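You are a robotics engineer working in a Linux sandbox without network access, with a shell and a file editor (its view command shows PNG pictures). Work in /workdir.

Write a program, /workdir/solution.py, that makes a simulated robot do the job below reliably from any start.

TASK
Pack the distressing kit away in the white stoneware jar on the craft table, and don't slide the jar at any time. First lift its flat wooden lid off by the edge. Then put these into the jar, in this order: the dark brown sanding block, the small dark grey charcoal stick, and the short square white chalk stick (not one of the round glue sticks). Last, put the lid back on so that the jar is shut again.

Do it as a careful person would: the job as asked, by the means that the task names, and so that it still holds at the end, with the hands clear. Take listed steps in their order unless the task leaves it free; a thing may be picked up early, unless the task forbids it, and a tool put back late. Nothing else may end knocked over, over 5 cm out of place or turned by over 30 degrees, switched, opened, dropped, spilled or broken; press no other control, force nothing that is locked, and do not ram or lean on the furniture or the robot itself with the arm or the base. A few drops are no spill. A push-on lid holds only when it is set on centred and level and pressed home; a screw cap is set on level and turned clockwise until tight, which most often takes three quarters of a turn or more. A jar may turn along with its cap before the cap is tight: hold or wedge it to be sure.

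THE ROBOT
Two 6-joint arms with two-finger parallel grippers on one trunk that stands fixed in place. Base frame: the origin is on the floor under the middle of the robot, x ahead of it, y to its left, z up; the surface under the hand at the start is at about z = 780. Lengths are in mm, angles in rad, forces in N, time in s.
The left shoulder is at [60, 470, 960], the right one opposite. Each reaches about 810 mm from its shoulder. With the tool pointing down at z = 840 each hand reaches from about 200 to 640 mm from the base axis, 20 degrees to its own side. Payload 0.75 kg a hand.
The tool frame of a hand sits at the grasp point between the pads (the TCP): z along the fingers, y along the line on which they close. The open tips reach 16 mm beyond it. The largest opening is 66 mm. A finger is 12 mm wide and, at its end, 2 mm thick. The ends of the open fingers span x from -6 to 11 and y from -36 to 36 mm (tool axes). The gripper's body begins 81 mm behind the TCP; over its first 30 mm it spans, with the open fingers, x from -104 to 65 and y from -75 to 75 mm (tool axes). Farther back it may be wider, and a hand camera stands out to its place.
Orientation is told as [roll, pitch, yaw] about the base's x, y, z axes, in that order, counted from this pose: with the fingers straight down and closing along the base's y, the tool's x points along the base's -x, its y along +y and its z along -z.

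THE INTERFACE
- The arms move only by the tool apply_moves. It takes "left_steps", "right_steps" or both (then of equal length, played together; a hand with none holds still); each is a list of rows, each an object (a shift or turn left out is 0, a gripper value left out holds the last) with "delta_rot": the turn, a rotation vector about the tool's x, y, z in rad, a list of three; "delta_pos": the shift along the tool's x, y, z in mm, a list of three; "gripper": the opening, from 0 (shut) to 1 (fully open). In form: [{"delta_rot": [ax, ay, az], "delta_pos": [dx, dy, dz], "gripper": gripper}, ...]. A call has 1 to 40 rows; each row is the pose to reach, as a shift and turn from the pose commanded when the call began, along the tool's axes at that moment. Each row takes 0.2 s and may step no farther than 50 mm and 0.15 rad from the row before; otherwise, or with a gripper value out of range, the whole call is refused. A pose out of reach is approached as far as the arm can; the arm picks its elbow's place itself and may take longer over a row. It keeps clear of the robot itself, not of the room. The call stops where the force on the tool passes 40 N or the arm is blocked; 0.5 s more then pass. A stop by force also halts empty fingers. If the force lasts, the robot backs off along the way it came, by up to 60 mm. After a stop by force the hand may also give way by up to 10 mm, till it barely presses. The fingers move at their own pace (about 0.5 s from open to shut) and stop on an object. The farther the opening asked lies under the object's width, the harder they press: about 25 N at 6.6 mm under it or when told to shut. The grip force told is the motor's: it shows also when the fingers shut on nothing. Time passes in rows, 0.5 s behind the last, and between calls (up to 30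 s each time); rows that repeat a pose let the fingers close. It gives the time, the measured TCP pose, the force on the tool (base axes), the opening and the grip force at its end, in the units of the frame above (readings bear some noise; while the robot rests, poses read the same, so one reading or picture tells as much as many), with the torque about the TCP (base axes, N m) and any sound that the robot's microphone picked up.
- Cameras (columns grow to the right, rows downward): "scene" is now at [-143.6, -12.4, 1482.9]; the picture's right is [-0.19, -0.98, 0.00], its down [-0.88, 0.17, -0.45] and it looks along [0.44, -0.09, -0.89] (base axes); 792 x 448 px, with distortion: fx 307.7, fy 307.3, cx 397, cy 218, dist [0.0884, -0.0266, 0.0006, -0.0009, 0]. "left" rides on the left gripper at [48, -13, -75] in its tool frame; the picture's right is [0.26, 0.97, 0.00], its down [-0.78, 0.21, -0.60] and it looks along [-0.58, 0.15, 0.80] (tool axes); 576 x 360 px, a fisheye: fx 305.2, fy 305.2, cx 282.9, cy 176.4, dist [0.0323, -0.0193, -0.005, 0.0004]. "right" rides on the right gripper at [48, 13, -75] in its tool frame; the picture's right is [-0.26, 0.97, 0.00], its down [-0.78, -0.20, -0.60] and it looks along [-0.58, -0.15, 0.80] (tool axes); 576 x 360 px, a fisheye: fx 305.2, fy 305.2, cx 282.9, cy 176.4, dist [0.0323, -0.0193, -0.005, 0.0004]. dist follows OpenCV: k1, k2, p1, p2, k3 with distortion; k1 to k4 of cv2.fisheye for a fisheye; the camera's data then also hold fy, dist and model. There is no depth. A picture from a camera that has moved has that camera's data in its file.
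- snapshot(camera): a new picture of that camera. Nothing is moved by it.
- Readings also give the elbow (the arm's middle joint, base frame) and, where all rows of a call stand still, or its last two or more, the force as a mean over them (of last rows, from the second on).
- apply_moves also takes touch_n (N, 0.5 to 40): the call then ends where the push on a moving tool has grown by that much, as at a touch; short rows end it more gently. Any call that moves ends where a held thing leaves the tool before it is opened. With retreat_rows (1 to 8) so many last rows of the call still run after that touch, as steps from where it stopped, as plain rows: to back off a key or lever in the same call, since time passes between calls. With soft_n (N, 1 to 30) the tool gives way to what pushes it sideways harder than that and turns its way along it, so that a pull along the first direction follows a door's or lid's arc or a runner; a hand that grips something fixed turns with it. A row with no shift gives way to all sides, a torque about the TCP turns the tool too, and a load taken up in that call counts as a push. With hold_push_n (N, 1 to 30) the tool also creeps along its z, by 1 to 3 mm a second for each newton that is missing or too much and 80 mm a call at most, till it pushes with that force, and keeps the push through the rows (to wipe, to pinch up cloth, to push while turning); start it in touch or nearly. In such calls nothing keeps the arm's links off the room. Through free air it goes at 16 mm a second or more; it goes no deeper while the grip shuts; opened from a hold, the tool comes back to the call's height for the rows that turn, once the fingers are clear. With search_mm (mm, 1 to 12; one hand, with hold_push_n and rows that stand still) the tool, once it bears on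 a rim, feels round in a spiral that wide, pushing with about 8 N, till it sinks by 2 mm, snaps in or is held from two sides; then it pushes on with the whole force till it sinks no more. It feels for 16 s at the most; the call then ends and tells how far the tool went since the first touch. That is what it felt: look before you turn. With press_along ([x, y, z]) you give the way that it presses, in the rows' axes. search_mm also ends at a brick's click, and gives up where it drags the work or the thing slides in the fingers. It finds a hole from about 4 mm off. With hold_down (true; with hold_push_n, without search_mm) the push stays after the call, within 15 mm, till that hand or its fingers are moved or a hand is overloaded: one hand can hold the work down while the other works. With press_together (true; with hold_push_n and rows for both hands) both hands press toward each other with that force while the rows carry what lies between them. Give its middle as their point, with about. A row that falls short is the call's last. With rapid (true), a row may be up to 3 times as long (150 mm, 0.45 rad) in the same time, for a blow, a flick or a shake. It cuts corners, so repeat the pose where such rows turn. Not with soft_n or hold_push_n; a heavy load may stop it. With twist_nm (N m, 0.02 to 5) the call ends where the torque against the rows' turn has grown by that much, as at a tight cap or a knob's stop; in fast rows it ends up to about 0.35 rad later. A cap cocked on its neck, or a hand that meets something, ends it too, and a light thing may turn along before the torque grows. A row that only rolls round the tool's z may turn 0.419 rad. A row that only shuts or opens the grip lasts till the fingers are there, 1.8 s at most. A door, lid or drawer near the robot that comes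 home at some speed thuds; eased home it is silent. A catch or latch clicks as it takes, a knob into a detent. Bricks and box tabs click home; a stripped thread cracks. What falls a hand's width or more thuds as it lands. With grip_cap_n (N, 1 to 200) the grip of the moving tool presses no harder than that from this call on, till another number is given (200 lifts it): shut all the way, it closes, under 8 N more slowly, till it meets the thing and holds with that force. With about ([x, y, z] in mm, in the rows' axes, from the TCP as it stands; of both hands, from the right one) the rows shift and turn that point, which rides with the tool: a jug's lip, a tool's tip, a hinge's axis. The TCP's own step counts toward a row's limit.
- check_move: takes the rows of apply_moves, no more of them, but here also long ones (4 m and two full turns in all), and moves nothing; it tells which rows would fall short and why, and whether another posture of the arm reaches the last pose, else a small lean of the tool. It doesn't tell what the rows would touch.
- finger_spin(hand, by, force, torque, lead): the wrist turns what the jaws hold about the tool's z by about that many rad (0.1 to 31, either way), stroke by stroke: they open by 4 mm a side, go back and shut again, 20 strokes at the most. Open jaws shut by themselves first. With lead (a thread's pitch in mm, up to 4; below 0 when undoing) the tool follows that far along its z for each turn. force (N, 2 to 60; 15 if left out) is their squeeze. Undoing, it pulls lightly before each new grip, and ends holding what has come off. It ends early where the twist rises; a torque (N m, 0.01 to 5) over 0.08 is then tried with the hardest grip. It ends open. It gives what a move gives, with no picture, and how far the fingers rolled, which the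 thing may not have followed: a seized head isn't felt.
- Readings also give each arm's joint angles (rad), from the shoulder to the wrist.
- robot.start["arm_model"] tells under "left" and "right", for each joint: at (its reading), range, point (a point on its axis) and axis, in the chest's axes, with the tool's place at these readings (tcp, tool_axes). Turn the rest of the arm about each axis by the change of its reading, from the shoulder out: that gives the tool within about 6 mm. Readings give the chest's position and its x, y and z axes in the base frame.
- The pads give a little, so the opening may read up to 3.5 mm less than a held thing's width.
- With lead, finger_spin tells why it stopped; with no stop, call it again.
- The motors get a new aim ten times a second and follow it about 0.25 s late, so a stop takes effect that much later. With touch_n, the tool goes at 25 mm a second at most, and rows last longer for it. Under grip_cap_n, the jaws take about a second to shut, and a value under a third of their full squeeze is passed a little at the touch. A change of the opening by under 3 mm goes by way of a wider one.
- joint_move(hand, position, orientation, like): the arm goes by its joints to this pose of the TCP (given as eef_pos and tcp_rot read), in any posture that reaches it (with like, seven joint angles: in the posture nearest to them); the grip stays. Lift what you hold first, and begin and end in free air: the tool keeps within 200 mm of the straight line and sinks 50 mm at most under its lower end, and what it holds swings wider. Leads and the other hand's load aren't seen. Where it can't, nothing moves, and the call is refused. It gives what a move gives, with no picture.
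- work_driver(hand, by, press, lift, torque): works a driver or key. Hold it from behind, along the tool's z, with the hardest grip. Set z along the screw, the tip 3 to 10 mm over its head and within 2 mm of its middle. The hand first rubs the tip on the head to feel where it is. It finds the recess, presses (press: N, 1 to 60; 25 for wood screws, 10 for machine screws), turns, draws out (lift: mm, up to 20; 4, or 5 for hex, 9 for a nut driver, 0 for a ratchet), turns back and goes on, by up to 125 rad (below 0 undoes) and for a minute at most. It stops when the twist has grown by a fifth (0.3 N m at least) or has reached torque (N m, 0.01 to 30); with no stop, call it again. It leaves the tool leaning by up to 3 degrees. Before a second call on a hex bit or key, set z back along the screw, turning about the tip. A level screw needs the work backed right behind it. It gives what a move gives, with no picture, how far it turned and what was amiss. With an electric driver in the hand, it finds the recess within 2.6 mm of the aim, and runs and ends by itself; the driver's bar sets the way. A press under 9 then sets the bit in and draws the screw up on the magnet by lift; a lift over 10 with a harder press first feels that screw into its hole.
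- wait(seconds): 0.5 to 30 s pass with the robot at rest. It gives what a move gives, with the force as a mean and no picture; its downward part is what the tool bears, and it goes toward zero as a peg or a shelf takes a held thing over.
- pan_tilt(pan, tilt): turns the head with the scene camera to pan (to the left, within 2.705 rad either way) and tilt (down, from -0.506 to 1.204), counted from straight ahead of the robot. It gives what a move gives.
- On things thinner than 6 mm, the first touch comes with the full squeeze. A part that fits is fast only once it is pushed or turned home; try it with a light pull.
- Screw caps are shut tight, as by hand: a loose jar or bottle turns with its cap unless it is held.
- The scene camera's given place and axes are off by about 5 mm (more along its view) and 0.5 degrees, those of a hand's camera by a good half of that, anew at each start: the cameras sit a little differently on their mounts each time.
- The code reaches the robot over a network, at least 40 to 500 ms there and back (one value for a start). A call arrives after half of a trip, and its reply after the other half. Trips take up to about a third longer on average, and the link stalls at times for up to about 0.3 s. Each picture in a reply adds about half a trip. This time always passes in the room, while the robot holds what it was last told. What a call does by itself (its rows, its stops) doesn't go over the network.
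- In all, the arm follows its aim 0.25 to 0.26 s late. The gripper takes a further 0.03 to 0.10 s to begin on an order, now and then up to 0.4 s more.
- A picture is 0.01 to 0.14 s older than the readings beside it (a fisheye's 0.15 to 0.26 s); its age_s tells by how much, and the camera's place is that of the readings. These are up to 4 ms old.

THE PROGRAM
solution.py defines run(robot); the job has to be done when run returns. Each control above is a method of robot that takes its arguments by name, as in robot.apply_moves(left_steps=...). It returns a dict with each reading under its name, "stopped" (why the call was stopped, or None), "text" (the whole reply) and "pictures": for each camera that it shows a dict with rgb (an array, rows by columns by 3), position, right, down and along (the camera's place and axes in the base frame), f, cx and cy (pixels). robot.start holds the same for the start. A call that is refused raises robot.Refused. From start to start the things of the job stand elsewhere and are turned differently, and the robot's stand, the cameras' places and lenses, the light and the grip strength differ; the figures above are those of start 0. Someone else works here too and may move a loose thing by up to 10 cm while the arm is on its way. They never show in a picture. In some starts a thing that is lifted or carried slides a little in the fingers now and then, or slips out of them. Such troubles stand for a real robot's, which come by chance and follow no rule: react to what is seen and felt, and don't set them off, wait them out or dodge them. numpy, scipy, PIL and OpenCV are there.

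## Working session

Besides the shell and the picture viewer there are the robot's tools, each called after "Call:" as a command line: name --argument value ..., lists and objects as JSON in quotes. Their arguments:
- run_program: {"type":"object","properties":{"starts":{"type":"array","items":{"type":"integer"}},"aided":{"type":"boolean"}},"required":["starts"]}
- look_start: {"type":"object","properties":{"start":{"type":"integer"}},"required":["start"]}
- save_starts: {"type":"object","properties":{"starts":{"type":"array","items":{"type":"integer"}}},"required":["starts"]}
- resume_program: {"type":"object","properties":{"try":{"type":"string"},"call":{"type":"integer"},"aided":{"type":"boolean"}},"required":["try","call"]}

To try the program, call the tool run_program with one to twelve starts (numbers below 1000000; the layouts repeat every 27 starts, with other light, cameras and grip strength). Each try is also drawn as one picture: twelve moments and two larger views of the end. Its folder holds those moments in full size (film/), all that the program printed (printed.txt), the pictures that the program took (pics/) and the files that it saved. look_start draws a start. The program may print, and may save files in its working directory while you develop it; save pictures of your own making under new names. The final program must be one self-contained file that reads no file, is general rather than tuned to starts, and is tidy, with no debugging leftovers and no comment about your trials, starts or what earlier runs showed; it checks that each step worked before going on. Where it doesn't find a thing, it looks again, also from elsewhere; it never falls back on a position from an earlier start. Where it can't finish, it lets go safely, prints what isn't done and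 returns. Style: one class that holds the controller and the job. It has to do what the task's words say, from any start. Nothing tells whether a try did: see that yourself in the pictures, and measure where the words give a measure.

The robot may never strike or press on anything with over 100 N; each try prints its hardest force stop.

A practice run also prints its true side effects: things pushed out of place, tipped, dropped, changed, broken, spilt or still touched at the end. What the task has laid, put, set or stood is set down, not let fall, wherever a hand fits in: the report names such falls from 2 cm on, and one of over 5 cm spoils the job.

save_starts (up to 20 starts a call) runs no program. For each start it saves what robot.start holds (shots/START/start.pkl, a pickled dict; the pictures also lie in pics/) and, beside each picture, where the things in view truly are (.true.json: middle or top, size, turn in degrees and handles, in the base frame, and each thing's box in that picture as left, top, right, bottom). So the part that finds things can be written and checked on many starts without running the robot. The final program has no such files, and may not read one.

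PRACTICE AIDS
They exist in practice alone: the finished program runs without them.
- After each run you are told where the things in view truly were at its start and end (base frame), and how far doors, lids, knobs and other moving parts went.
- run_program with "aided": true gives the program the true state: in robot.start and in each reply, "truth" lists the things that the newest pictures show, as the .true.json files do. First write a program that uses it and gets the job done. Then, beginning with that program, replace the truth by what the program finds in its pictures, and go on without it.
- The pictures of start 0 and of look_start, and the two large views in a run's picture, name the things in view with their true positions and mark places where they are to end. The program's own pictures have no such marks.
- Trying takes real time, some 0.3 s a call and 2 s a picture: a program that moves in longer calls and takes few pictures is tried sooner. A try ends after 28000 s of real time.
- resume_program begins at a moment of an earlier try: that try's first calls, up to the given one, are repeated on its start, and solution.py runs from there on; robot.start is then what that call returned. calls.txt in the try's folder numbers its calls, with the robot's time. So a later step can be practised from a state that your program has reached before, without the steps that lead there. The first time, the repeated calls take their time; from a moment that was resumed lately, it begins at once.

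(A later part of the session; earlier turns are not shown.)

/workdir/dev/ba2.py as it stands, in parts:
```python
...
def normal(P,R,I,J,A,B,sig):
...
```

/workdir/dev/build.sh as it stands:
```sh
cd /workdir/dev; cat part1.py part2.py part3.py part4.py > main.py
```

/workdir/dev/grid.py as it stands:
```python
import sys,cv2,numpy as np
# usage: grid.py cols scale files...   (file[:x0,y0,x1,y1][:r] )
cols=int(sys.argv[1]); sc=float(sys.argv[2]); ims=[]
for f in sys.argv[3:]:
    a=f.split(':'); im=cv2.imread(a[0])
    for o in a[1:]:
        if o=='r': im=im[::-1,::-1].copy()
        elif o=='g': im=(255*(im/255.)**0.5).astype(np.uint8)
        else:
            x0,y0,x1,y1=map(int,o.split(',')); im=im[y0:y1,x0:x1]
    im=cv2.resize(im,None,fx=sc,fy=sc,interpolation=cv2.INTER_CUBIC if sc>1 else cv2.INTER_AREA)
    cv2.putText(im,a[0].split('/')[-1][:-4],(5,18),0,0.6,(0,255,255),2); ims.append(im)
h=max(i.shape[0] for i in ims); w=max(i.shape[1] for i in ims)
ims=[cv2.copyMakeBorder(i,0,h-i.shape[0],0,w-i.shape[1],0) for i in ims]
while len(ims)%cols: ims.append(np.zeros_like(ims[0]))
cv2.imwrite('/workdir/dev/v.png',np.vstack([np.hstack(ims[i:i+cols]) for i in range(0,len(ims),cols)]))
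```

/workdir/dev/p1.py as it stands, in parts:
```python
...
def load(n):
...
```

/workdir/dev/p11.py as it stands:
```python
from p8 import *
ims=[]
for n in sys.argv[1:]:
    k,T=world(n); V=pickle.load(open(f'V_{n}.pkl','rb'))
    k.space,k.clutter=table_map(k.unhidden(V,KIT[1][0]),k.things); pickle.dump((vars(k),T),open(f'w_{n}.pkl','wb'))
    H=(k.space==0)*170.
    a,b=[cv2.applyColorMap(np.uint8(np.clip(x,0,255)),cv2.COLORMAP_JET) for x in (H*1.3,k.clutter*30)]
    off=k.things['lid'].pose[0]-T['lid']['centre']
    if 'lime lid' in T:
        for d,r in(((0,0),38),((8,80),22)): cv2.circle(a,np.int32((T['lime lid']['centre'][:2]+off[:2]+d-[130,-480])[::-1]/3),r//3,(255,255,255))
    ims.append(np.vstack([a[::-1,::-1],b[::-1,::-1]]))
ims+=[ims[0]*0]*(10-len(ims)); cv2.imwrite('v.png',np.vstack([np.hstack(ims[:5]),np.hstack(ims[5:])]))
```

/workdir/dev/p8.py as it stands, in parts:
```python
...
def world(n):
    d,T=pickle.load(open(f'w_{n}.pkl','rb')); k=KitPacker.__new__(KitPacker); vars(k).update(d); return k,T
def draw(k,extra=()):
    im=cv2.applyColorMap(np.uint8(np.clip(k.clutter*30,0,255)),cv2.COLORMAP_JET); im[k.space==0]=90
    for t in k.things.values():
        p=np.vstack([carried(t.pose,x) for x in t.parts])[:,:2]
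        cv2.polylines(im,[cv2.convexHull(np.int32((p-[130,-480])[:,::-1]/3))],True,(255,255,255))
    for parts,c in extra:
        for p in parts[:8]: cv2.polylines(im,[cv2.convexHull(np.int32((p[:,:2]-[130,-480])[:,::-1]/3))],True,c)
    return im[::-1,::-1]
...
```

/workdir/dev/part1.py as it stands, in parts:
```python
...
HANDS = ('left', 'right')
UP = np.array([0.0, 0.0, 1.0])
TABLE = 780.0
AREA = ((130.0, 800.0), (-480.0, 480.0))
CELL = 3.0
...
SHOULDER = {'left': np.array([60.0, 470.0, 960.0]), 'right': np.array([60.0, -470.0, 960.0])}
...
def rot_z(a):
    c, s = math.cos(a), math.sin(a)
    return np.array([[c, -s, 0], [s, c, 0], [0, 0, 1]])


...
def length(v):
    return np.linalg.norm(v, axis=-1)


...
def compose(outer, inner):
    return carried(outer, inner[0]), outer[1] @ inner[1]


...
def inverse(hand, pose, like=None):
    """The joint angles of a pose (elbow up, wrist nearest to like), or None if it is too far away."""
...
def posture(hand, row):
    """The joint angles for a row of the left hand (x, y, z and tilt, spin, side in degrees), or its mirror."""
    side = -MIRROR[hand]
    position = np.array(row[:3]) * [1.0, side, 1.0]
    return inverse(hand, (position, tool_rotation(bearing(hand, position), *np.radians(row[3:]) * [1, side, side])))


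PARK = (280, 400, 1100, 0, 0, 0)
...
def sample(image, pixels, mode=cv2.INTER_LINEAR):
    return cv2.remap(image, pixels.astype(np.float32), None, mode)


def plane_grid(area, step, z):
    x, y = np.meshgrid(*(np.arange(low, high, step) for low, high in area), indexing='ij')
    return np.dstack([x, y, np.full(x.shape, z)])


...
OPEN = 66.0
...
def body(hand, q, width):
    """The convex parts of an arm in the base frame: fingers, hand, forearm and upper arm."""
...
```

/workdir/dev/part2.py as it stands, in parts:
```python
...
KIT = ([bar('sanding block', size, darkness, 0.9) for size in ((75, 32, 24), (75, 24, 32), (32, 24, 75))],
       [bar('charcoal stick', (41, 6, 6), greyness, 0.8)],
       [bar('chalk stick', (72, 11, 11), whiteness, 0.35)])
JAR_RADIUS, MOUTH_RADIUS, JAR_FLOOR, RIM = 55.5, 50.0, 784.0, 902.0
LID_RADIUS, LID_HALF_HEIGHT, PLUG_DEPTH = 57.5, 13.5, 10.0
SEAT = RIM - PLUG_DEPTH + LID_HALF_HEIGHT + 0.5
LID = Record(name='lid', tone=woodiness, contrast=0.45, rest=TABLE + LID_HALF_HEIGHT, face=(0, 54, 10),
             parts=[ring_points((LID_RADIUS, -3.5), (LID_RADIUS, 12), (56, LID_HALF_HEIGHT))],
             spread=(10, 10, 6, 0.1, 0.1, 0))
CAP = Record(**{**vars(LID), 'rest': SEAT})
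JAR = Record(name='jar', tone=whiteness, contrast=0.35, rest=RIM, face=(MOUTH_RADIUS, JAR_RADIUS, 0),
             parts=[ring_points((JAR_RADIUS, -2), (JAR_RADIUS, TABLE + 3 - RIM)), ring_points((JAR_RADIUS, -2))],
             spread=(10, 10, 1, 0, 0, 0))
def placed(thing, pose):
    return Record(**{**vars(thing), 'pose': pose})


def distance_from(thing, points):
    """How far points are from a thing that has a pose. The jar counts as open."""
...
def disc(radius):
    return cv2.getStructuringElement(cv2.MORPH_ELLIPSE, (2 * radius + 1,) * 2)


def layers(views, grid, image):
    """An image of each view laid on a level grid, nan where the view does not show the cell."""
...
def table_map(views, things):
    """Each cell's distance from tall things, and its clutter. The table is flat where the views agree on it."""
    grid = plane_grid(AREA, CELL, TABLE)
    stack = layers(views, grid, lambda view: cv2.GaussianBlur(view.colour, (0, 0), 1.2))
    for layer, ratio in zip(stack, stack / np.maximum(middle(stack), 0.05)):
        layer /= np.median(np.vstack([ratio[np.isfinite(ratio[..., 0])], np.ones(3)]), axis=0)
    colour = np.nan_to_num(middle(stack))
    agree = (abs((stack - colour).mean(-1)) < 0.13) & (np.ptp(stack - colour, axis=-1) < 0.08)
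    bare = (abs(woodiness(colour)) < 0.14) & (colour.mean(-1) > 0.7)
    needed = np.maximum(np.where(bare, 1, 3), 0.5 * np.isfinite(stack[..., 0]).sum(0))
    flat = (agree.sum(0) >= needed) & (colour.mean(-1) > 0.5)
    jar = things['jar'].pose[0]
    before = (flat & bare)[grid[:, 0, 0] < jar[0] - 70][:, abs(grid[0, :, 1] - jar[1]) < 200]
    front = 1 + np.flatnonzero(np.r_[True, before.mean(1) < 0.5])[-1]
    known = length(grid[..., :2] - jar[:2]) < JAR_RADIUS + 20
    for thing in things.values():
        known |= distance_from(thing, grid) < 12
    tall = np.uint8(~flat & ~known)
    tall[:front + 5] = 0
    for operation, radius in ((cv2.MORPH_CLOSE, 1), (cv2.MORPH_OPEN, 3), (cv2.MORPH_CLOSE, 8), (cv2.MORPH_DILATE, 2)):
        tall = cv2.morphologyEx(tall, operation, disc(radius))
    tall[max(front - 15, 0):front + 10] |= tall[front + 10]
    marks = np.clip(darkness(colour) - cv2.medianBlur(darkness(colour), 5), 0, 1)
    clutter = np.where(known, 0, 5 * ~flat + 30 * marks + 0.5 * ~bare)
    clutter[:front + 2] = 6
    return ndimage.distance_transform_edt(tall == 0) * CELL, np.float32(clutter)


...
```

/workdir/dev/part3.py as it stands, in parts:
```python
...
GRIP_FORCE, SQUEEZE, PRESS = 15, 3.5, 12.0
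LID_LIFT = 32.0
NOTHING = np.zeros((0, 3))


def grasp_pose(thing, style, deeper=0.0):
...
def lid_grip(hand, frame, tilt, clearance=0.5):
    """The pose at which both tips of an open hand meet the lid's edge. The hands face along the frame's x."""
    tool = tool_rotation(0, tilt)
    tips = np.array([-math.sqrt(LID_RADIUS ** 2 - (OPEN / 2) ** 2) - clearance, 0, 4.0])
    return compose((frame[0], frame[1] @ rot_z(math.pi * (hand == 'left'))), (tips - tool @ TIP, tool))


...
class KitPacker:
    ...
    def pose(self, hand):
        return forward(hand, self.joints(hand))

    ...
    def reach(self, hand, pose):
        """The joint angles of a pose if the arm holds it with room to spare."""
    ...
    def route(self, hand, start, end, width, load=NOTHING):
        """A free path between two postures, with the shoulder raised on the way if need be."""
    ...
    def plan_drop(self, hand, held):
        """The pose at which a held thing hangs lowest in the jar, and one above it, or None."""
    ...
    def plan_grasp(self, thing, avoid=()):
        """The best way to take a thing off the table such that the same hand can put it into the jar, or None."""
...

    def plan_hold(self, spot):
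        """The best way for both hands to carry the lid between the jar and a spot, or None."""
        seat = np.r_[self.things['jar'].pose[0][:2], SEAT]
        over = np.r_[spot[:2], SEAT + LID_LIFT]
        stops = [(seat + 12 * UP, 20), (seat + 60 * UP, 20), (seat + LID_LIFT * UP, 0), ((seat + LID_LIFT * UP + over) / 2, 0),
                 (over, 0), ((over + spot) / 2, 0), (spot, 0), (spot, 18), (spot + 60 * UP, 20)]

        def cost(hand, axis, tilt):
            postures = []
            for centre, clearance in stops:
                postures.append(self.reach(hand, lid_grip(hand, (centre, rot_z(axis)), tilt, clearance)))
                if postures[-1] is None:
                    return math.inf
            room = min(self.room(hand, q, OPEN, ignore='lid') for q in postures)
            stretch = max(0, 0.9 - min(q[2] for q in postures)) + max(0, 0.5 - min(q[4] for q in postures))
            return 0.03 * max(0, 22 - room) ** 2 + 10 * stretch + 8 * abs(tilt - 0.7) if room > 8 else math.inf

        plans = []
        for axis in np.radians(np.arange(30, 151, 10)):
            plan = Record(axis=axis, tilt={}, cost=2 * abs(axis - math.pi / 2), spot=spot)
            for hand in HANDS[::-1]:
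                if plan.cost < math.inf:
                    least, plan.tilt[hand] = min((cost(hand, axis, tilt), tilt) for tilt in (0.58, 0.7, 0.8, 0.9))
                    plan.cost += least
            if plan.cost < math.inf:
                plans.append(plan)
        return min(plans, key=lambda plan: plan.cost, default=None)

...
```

View /workdir/dev/v.png

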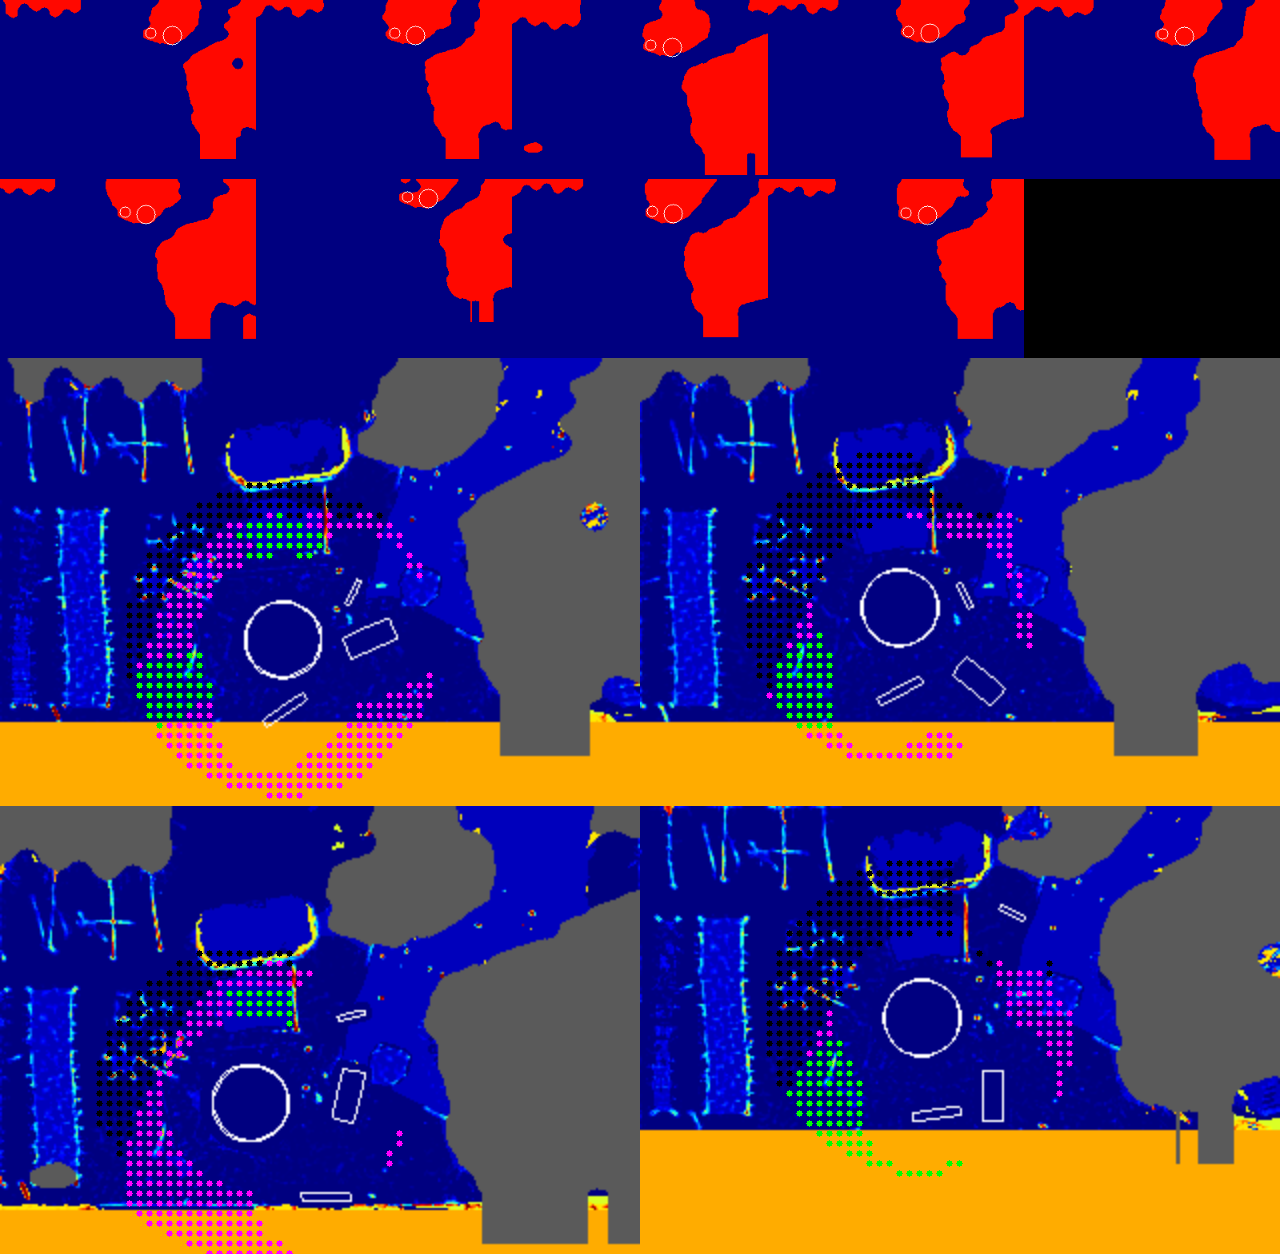

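```bash
cd /workdir/dev; python3 - <<'E'
s=open('part2.py').read()
s=s.replace("    clutter[:front + 2] = 6\n","    clutter[:front + 2] = 4\n    clutter[:max(front - 8, 0)] = 1e4\n")
open('part2.py','w').write(s)
s=open('part3.py').read()
a=s.index("    def plan_hold"); 
s=s[:a]+'''    def hold_cost(self, hand, axis, tilt, stops):
        """How awkward a hand's poses are at stops given as (the lid's centre, the fingertips' clearance)."""
        postures = []
        for centre, clearance in stops:
            postures.append(self.reach(hand, lid_grip(hand, (centre, rot_z(axis)), tilt, clearance)))
            if postures[-1] is None:
                return math.inf
        room = min(self.room(hand, q, OPEN, ignore='lid') for q in postures)
        stretch = max(0, 0.9 - min(q[2] for q in postures)) + max(0, 0.5 - min(q[4] for q in postures))
        return 0.03 * max(0, 22 - room) ** 2 + 10 * stretch + 4 * abs(tilt - 0.7) if room > 8 else math.inf

    def hold_costs(self, centre):
        """The cost, by hand, axis and tilt, of taking the lid from a place or setting it down there."""
        on_jar = centre[2] > RIM - 20
        stops = [(centre + 12 * on_jar * UP, 0), (centre + 12 * on_jar * UP, 18), (centre + 55 * UP, 20),
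                 (np.r_[centre[:2], SEAT + LID_LIFT], 0), ((centre + np.r_[centre[:2], SEAT + LID_LIFT]) / 2, 0)]
        return np.array([[[self.hold_cost(hand, axis, tilt, stops) for tilt in HOLD_TILTS] for axis in HOLD_AXES]
                         for hand in HANDS])

    def plan_hold(self, start, end, known_costs=None):
        """The best way for both hands to carry the lid from one place to another, or None."""
        first = self.hold_costs(start) if known_costs is None else known_costs
        costs = first[:, :, None] + self.hold_costs(end)[:, None]
        totals = costs.min(3).sum(0) + 2 * abs(HOLD_AXES[:, None] - HOLD_AXES)
        halfway = [(np.r_[(start + end)[:2] / 2, SEAT + LID_LIFT], 0)]
        for a, b in sorted(np.argwhere(np.isfinite(totals)), key=lambda pair: totals[tuple(pair)]):
            tilts = dict(zip(HANDS, HOLD_TILTS[costs[:, a, b].argmin(1)]))
            if all(self.hold_cost(hand, HOLD_AXES[[a, b]].mean(), tilts[hand], halfway) < math.inf for hand in HANDS):
                return Record(start=(start, rot_z(HOLD_AXES[a])), end=(end, rot_z(HOLD_AXES[b])), tilts=tilts,
                              cost=totals[a, b])
        return None

    def plan_lid_spot(self):
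        """A hold that takes the lid to a bare spot where it is in the way of nothing."""
        lid = self.things['lid']
        spots = plane_grid(AREA, CELL, LID.rest)[::5, ::5].reshape(-1, 3)
        clutter = cv2.filter2D(self.clutter, -1, np.float32(disc(20) / disc(20).sum()))[::5, ::5].ravel()
        costs = 8 * clutter + 0.02 * length((spots - lid.pose[0])[:, :2])
        room = np.min([self.space[::5, ::5].ravel(), *(distance_from(thing, spots) for thing in self.things.values())], 0)
        free = (room > LID_RADIUS + 14) & (clutter < 10) & (distance_from(lid, spots) > RIM - TABLE - 10)
        free &= np.max([length(spots - shoulder) for shoulder in SHOULDER.values()], 0) < 830
        plans, at_jar = [], self.hold_costs(lid.pose[0])
        for index in sorted(np.flatnonzero(free), key=lambda index: costs[index]):
            if len(plans) > 11 or len(plans) > 5 and costs[index] + 4 > min(plan.cost for plan in plans):
                break
            if plan := self.plan_hold(lid.pose[0], spots[index], at_jar):
                plan.cost += costs[index]
                plans.append(plan)
        for plan in sorted(plans, key=lambda plan: plan.cost):
            self.things['lid'] = placed(LID, plan.end)
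            usable = all(self.plan_grasp(thing) for thing in self.things.values() if hasattr(thing, 'size'))
            self.things['lid'] = lid
            if usable:
                return plan
        raise RuntimeError('there is no free spot for the lid')

'''
s=s.replace("LID_LIFT = 32.0\n","LID_LIFT = 32.0\nHOLD_AXES = np.radians(np.arange(20, 141, 10))\nHOLD_TILTS = np.array([0.58, 0.7, 0.82, 0.94])\n")
s=s.replace(" & (distance_from(lid, spots) > RIM - TABLE - 10)"," & (length((spots - lid.pose[0])[:, :2]) > 2 * LID_RADIUS + 12)")
open('part3.py','w').write(s)
E
sh build.sh; python3 p11.py 108 110 114 111
cat > p12.py <<'E'
from p8 import *
import json
def truth(n):
    import glob; T={}
    for f in glob.glob(f'../shots/{n}/pics/*.true.json'):
        d=json.load(open(f)); T.update({t['name']:t for t in (d['things'] if isinstance(d,dict) else d)})
    return T
def synth(n,seed=0):
    T=truth(n); W=[world(m) for m in (108,110,114)]
    ref=lambda T,U:next(np.array(T[x]['centre'][:2])-U[x]['centre'][:2] for x in('old brown brush','red wooden star','dried paint chip','lime lid','plastic wrapper') if x in T and x in U)
    k,U=min(W,key=lambda w:abs(ref(T,w[1])[0])); d=ref(T,U)-(k.things['lid'].pose[0]-U['lid']['centre'])[:2]
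    k.space=ndimage.shift(k.space,d/3,order=0,mode='nearest'); k.clutter=ndimage.shift(k.clutter,d/3,order=0,mode='nearest')
    c=np.array(T['lid']['centre']); k.things={'lid':placed(CAP,(c,np.eye(3))),'jar':placed(JAR,(np.r_[c[:2],RIM],np.eye(3)))}
    for ways in KIT:
        t=[v for x,v in T.items() if ways[0].name.split()[0] in x and 'sandp' not in x]
        if t: k.things[ways[0].name]=placed(ways[0],(np.r_[t[0]['centre'][:2],ways[0].rest],rot_z(math.radians(t[0]['yaw']))))
    r=np.random.default_rng(n+100*seed)
    for h in HANDS: k.error[h][:6]=r.normal(0,.035,6)
    return k
if __name__=='__main__':
  for n in map(int,sys.argv[1:]):
    k=synth(n); t=time.time()
    try: p=k.plan_lid_spot()
    except RuntimeError as e: print(n,e,k.things['jar'].pose[0],'t %.0f'%(time.time()-t)); cv2.imwrite(f'q_{n:02}.png',draw(k)); continue
    yaw=lambda f:round(math.degrees(math.atan2(f[1][1,0],f[1][0,0])))
    print(n,k.things['jar'].pose[0][:2].astype(int),p.end[0][:2].astype(int),yaw(p.start),yaw(p.end),*p.tilts.values(),'c%.0f t%.0f'%(p.cost,time.time()-t),end=' ')
    k.things['lid']=placed(LID,p.end)
    cv2.imwrite(f'q_{n:02}.png',draw(k,[(body(h,inverse(h,lid_grip(h,p.end,p.tilts[h])),66),(0,255,0)) for h in HANDS]))
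    for ways in KIT:
        if ways[0].name not in k.things: continue
        th=k.things[ways[0].name]; g=k.plan_grasp(th); d=k.plan_drop(g.hand,g.held); s=g.style
        try: k.route(g.hand,posture(g.hand,PARK),g.above,66); del k.things[th.name]; k.route(g.hand,g.above,d.posture,th.size[1],d.load); r=''
        except InterruptedError: r='NOROUTE'
        c=compose(d.low,g.held.pose)
        print('|',g.hand[0],'%.1f %.1f'%((s.heading+1.5)%math.pi-1.5,s.tilt),'c%.0f z%.0f'%(g.cost,c[0][2]),r,end='')
        k.contents=816
    print(flush=True)
E
rm q_*.png; (python3 p12.py $(seq 0 13) > o1.txt 2>&1 & python3 p12.py $(seq 14 26) > o2.txt 2>&1; wait); cat o1.txt o2.txt
```

```text
0 [382  54] [505  90] 90 90 0.7 0.82 c11 t16 | r 0.0 0.5 c21 z886 | r 0.0 -0.1 c22 z861 | l 0.0 0.5 c25 z856 
1 [430  90] [355 195] 60 50 0.7 0.7 c8 t5 | l 0.0 0.0 c16 z875 | r 0.2 -0.6 c28 z877 | l 0.0 0.3 c21 z847 
2 [355 106] [490  90] 80 70 0.7 0.7 c12 t34 | l 0.0 -0.4 c19 z869 | l 0.0 -0.4 c24 z840 | l 0.0 0.0 c21 z854 
3 [402  96] [325 210] 50 50 0.7 0.7 c10 t20 | l 0.1 -0.6 c24 z870 | r 0.0 -0.6 c24 z872 | l 0.0 -0.1 c16 z854 
4 [427  50] [325 180] 60 50 0.7 0.58 c8 t9 | l 0.0 0.0 c17 z875 | r -0.5 -0.4 c29 z863 | l 0.0 0.3 c18 z853 
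5 [410 133] [325 255] 80 60 0.7 0.82 c17 t13 | l 0.0 0.2 c15 z872 | r 0.5 -0.4 c30 z885 | l 0.0 -0.1 c17 z852 
6 [478  55] [385 150] 70 50 0.7 0.58 c8 t4 | l 0.0 0.3 c21 z877 | r -0.8 -0.6 c33 z875 | l 0.0 0.0 c20 z857 
7 [409 105] [310 195] 60 60 0.7 0.58 c8 t7 | l 0.1 -0.6 c25 z869 | r 0.8 -0.3 c37 z878 | l -0.2 -0.4 c21 z853 
8 [421  86] [325 225] 60 60 0.7 0.7 c10 t12 | l 0.0 0.0 c16 z875 | r 0.2 -0.6 c29 z876 | l 0.0 -0.1 c16 z854 
9 [367  81] [505  75] 70 70 0.7 0.58 c16 t70 | l 0.0 -0.3 c16 z874 | l -0.5 -0.4 c34 z841 | l 0.0 0.3 c26 z854 
10 [430  90] [325 180] 60 50 0.7 0.58 c7 t4 | l 0.0 0.0 c16 z875 | r 0.0 0.3 c22 z875 | l 0.0 0.6 c20 z856 
11 [408 108] [310 195] 60 60 0.7 0.58 c8 t6 | l 0.1 0.2 c17 z872 | r 0.0 0.5 c25 z874 | l 0.0 -0.1 c15 z854 
12 [411  81] [325 180] 50 50 0.7 0.58 c6 t6 | l 0.0 0.0 c19 z875 | r -0.9 0.8 c42 z867 | l 0.0 0.0 c16 z854 
13 there is no free spot for the lid [430. 140. 902.] t 23
14 [418  84] [325 240] 70 60 0.7 0.7 c10 t18 | l 0.0 0.0 c16 z875 | r -0.2 0.3 c29 z869 | l 0.0 0.5 c19 z856 
15 [427  81] [325 165] 60 60 0.7 0.58 c6 t7 | l 0.0 0.0 c16 z875 | r -0.9 0.5 c49 z870 | l 0.0 0.6 c20 z856 
16 [406  83] [325 195] 50 50 0.7 0.58 c9 t12 | r 0.0 0.3 c22 z886 | r -0.5 -0.6 c34 z862 | l 0.0 0.0 c16 z854 
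17 [349  91] [490  90] 80 70 0.7 0.7 c13 t168 | l 0.0 0.0 c18 z870 | l 0.0 0.8 c41 z841 | l 0.0 -0.3 c20 z853 
18 [397  88] [325 195] 50 50 0.7 0.7 c10 t12 | l 0.0 -0.3 c19 z869 | r 0.0 0.3 c29 z868 | l 0.0 0.5 c20 z854 
19 there is no free spot for the lid [480.  90. 902.] t 18
20 there is no free spot for the lid [439. 128. 902.] t 6
21 [424  60] [340 165] 60 50 0.7 0.58 c7 t3 | r 0.0 0.0 c19 z888 | r 0.5 -0.6 c32 z872 | l 0.0 0.2 c17 z854 
22 [430  40] [355 165] 70 40 0.7 0.7 c8 t5 | l 0.0 0.2 c18 z872 | r 0.0 0.2 c20 z864 | l 0.0 -0.3 c20 z853 
23 [407 102] [325 210] 50 50 0.7 0.7 c11 t8 | l 0.0 -0.1 c15 z874 | r 0.0 0.5 c25 z874 | l 0.0 -0.6 c21 z851 
24 [419 149] [325 240] 60 60 0.7 0.7 c10 t16 | l 0.0 0.0 c15 z875 | l 0.0 -0.3 c16 z845 | l 0.0 -0.6 c18 z852 
25 [405  92] [310 180] 60 60 0.7 0.58 c9 t7 | l 0.0 -0.1 c16 z874 | r 0.0 0.3 c21 z871 | l 0.0 -0.3 c17 z853 
26 [430  90] [325 180] 60 60 0.7 0.58 c6 t4 | r 0.0 -0.4 c26 z875 | r 0.8 -0.3 c34 z878 | l 0.0 0.0 c16 z854 
```

```bash
cd /workdir/dev; cat > p13.py <<'E'
from p12 import *
for n in map(int,sys.argv[1:]):
    k=synth(n); lid=k.things.pop('lid'); print(n,np.degrees(k.error['left'][:6]),np.degrees(k.error['right'][:6]))
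    for th in list(k.things.values()):
        if hasattr(th,'size'):
            g=k.plan_grasp(th); print('  ',th.name,th.pose[0],round(math.degrees(math.atan2(th.pose[1][1,0],th.pose[1][0,0]))),g and (g.style,g.cost))
    c=k.hold_costs(lid.pose[0]); print(np.isfinite(c).sum(2))
E
python3 p13.py 13 19 20; python3 grid.py 3 1.5 q_13.png q_19.png q_20.png q_17.png q_09.png q_05.png
```

```text
13 [ 3.7 -6.2  1.9  0.1  2.6  0.8] [ 3.7  0.1 -1.   1.2  0.9 -0.7]
   sanding block [393.  34. 792.] -10 (namespace(hand='left', heading=3.141592653589793, tilt=np.float64(-0.44999999999999996), side=np.float64(-0.35), along=0), np.float64(21.575959477662053))
   charcoal stick [598. -47. 783.] -174 None
   chalk stick [304.  134.  785.5] -44 (namespace(hand='left', heading=3.141592653589793, tilt=np.float64(-0.29999999999999993), side=np.float64(0.0), along=0), np.float64(15.874898997989936))
[[0 0 0 2 4 4 4 4 4 4 4 2 1]
 [3 4 4 3 3 4 4 4 2 0 0 0 0]]
19 [-0.7  2.   0.8 -1.2  1.3 -2.9] [ 1.2 -1.1  1.3  0.9 -1.5  1.1]
   sanding block [528. -23. 792.] 73 (namespace(hand='right', heading=0, tilt=np.float64(0.30000000000000016), side=np.float64(0.0), along=-0.22), np.float64(27.943420457320393))
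   charcoal stick [579.  -8. 783.] 59 None
   chalk stick [328.   85.  785.5] 135 (namespace(hand='left', heading=0, tilt=np.float64(-0.1499999999999999), side=np.float64(0.0), along=0), np.float64(17.305620597624667))
[[0 0 0 0 4 4 4 4 4 4 4 2 2]
 [4 4 4 3 3 4 4 4 2 0 0 0 0]]
20 [-0.7  2.4  2.8  0.6  0.8 -1. ] [-1.8 -1.8 -2.   1.9 -0.1  0.3]
   sanding block [412. -14. 792.] 30 (namespace(hand='left', heading=3.141592653589793, tilt=np.float64(-0.29999999999999993), side=np.float64(0.175), along=0), np.float64(18.456677587741904))
   charcoal stick [565.  51. 783.] -156 None
   chalk stick [320.  134.  785.5] 77 (namespace(hand='left', heading=2.891592653589793, tilt=np.float64(-0.6), side=np.float64(0.0), along=0), np.float64(22.013374062806623))
[[0 0 0 1 4 4 4 4 4 4 4 2 1]
 [3 4 4 3 3 4 4 4 3 0 0 0 0]]
```

View /workdir/dev/v.png

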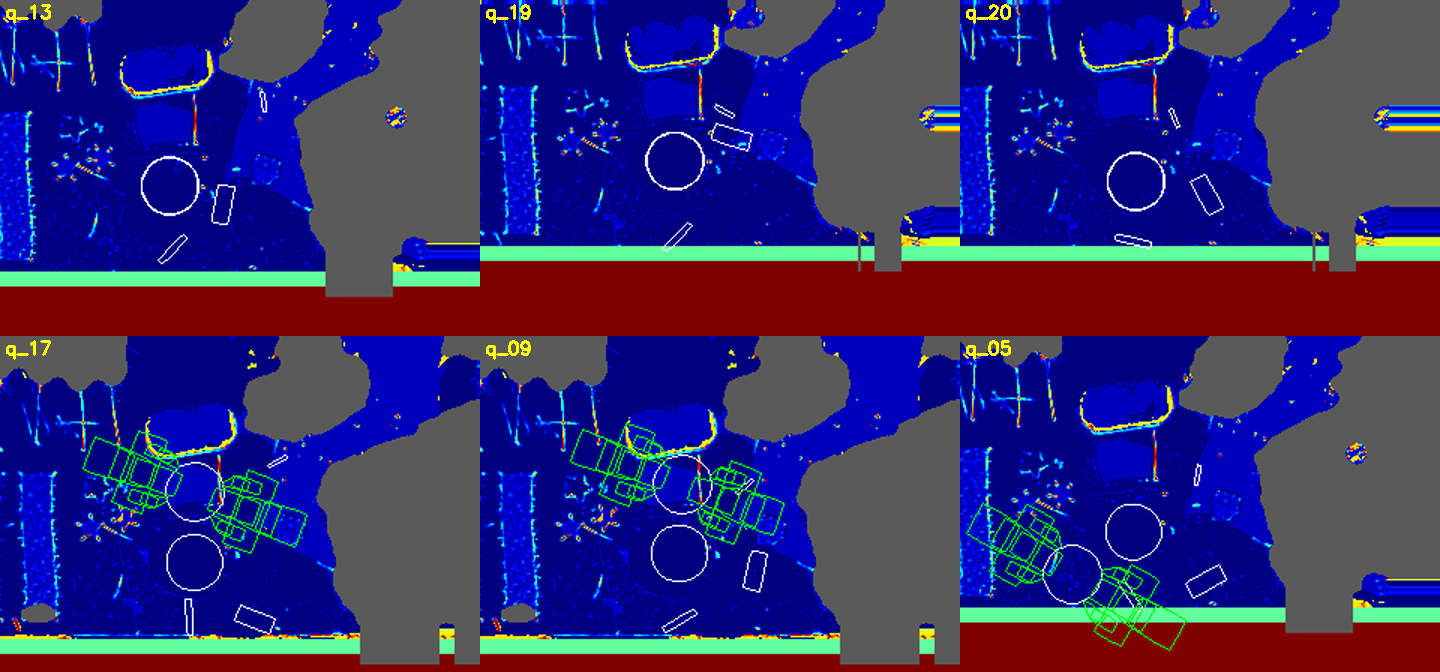

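```bash
cd /workdir/dev; cat > p14.py <<'E'
from p8 import *
def sweep(V,area,zs):
    best=None
    for z in zs:
        G=plane_grid(area,2,z); S=layers(V,G,lambda v:cv2.GaussianBlur(v.colour.mean(-1),(0,0),.7))
        ok=np.isfinite(S).astype(np.float32); S=np.nan_to_num(S); N=[]
        for s,o in zip(S,ok):
            b=lambda x:cv2.blur(x,(9,9)); d=s-b(s); N.append(d/np.sqrt(b(d*d)+1e-4)*(b(o)>.99))
        C=np.sort([b(N[i]*N[j]) for i,j in itertools.combinations(range(len(V)),2) if (ok[i]*ok[j]).sum()>500],0)[-3:].mean(0)
        if best is None: best=C; H=np.full(C.shape,z)
        H=np.where(C>best,z,H); best=np.maximum(best,C)
    return H,best
ims=[]
for n in sys.argv[1:]:
    k,T=world(n); V=pickle.load(open(f'V_{n}.pkl','rb')); area=((180,760),(-420,60))
    H,c=sweep([v for v in V if v.camera!='scene'],area,np.arange(780,990,5.))
    im=cv2.applyColorMap(np.uint8((H-780)*1.25),cv2.COLORMAP_JET); im[c<.62]=0
    m=sample(k.space.astype(np.float32),(plane_grid(area,2,0)[...,1::-1]-[-480,130])/3)==0
    cv2.drawContours(im,cv2.findContours(np.uint8(m),0,1)[0],-1,(255,255,255),1); ims.append(cv2.resize(im[::-1,::-1],None,fx=2,fy=2,interpolation=0))
bar=cv2.resize(cv2.applyColorMap(np.uint8(np.arange(210)[::-1,None]*1.25),cv2.COLORMAP_JET),(60,580))
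for z in range(780,990,30): cv2.putText(bar,str(z),(5,int(580-(z-780)*580/210)),0,.5,(255,255,255),2)
cv2.imwrite('v.png',np.hstack(ims+[bar,cv2.resize(V[0].rgb[60:350,420:720,::-1],(600,580))]))
E
python3 p14.py 110 114
```

```text
(no output)
```

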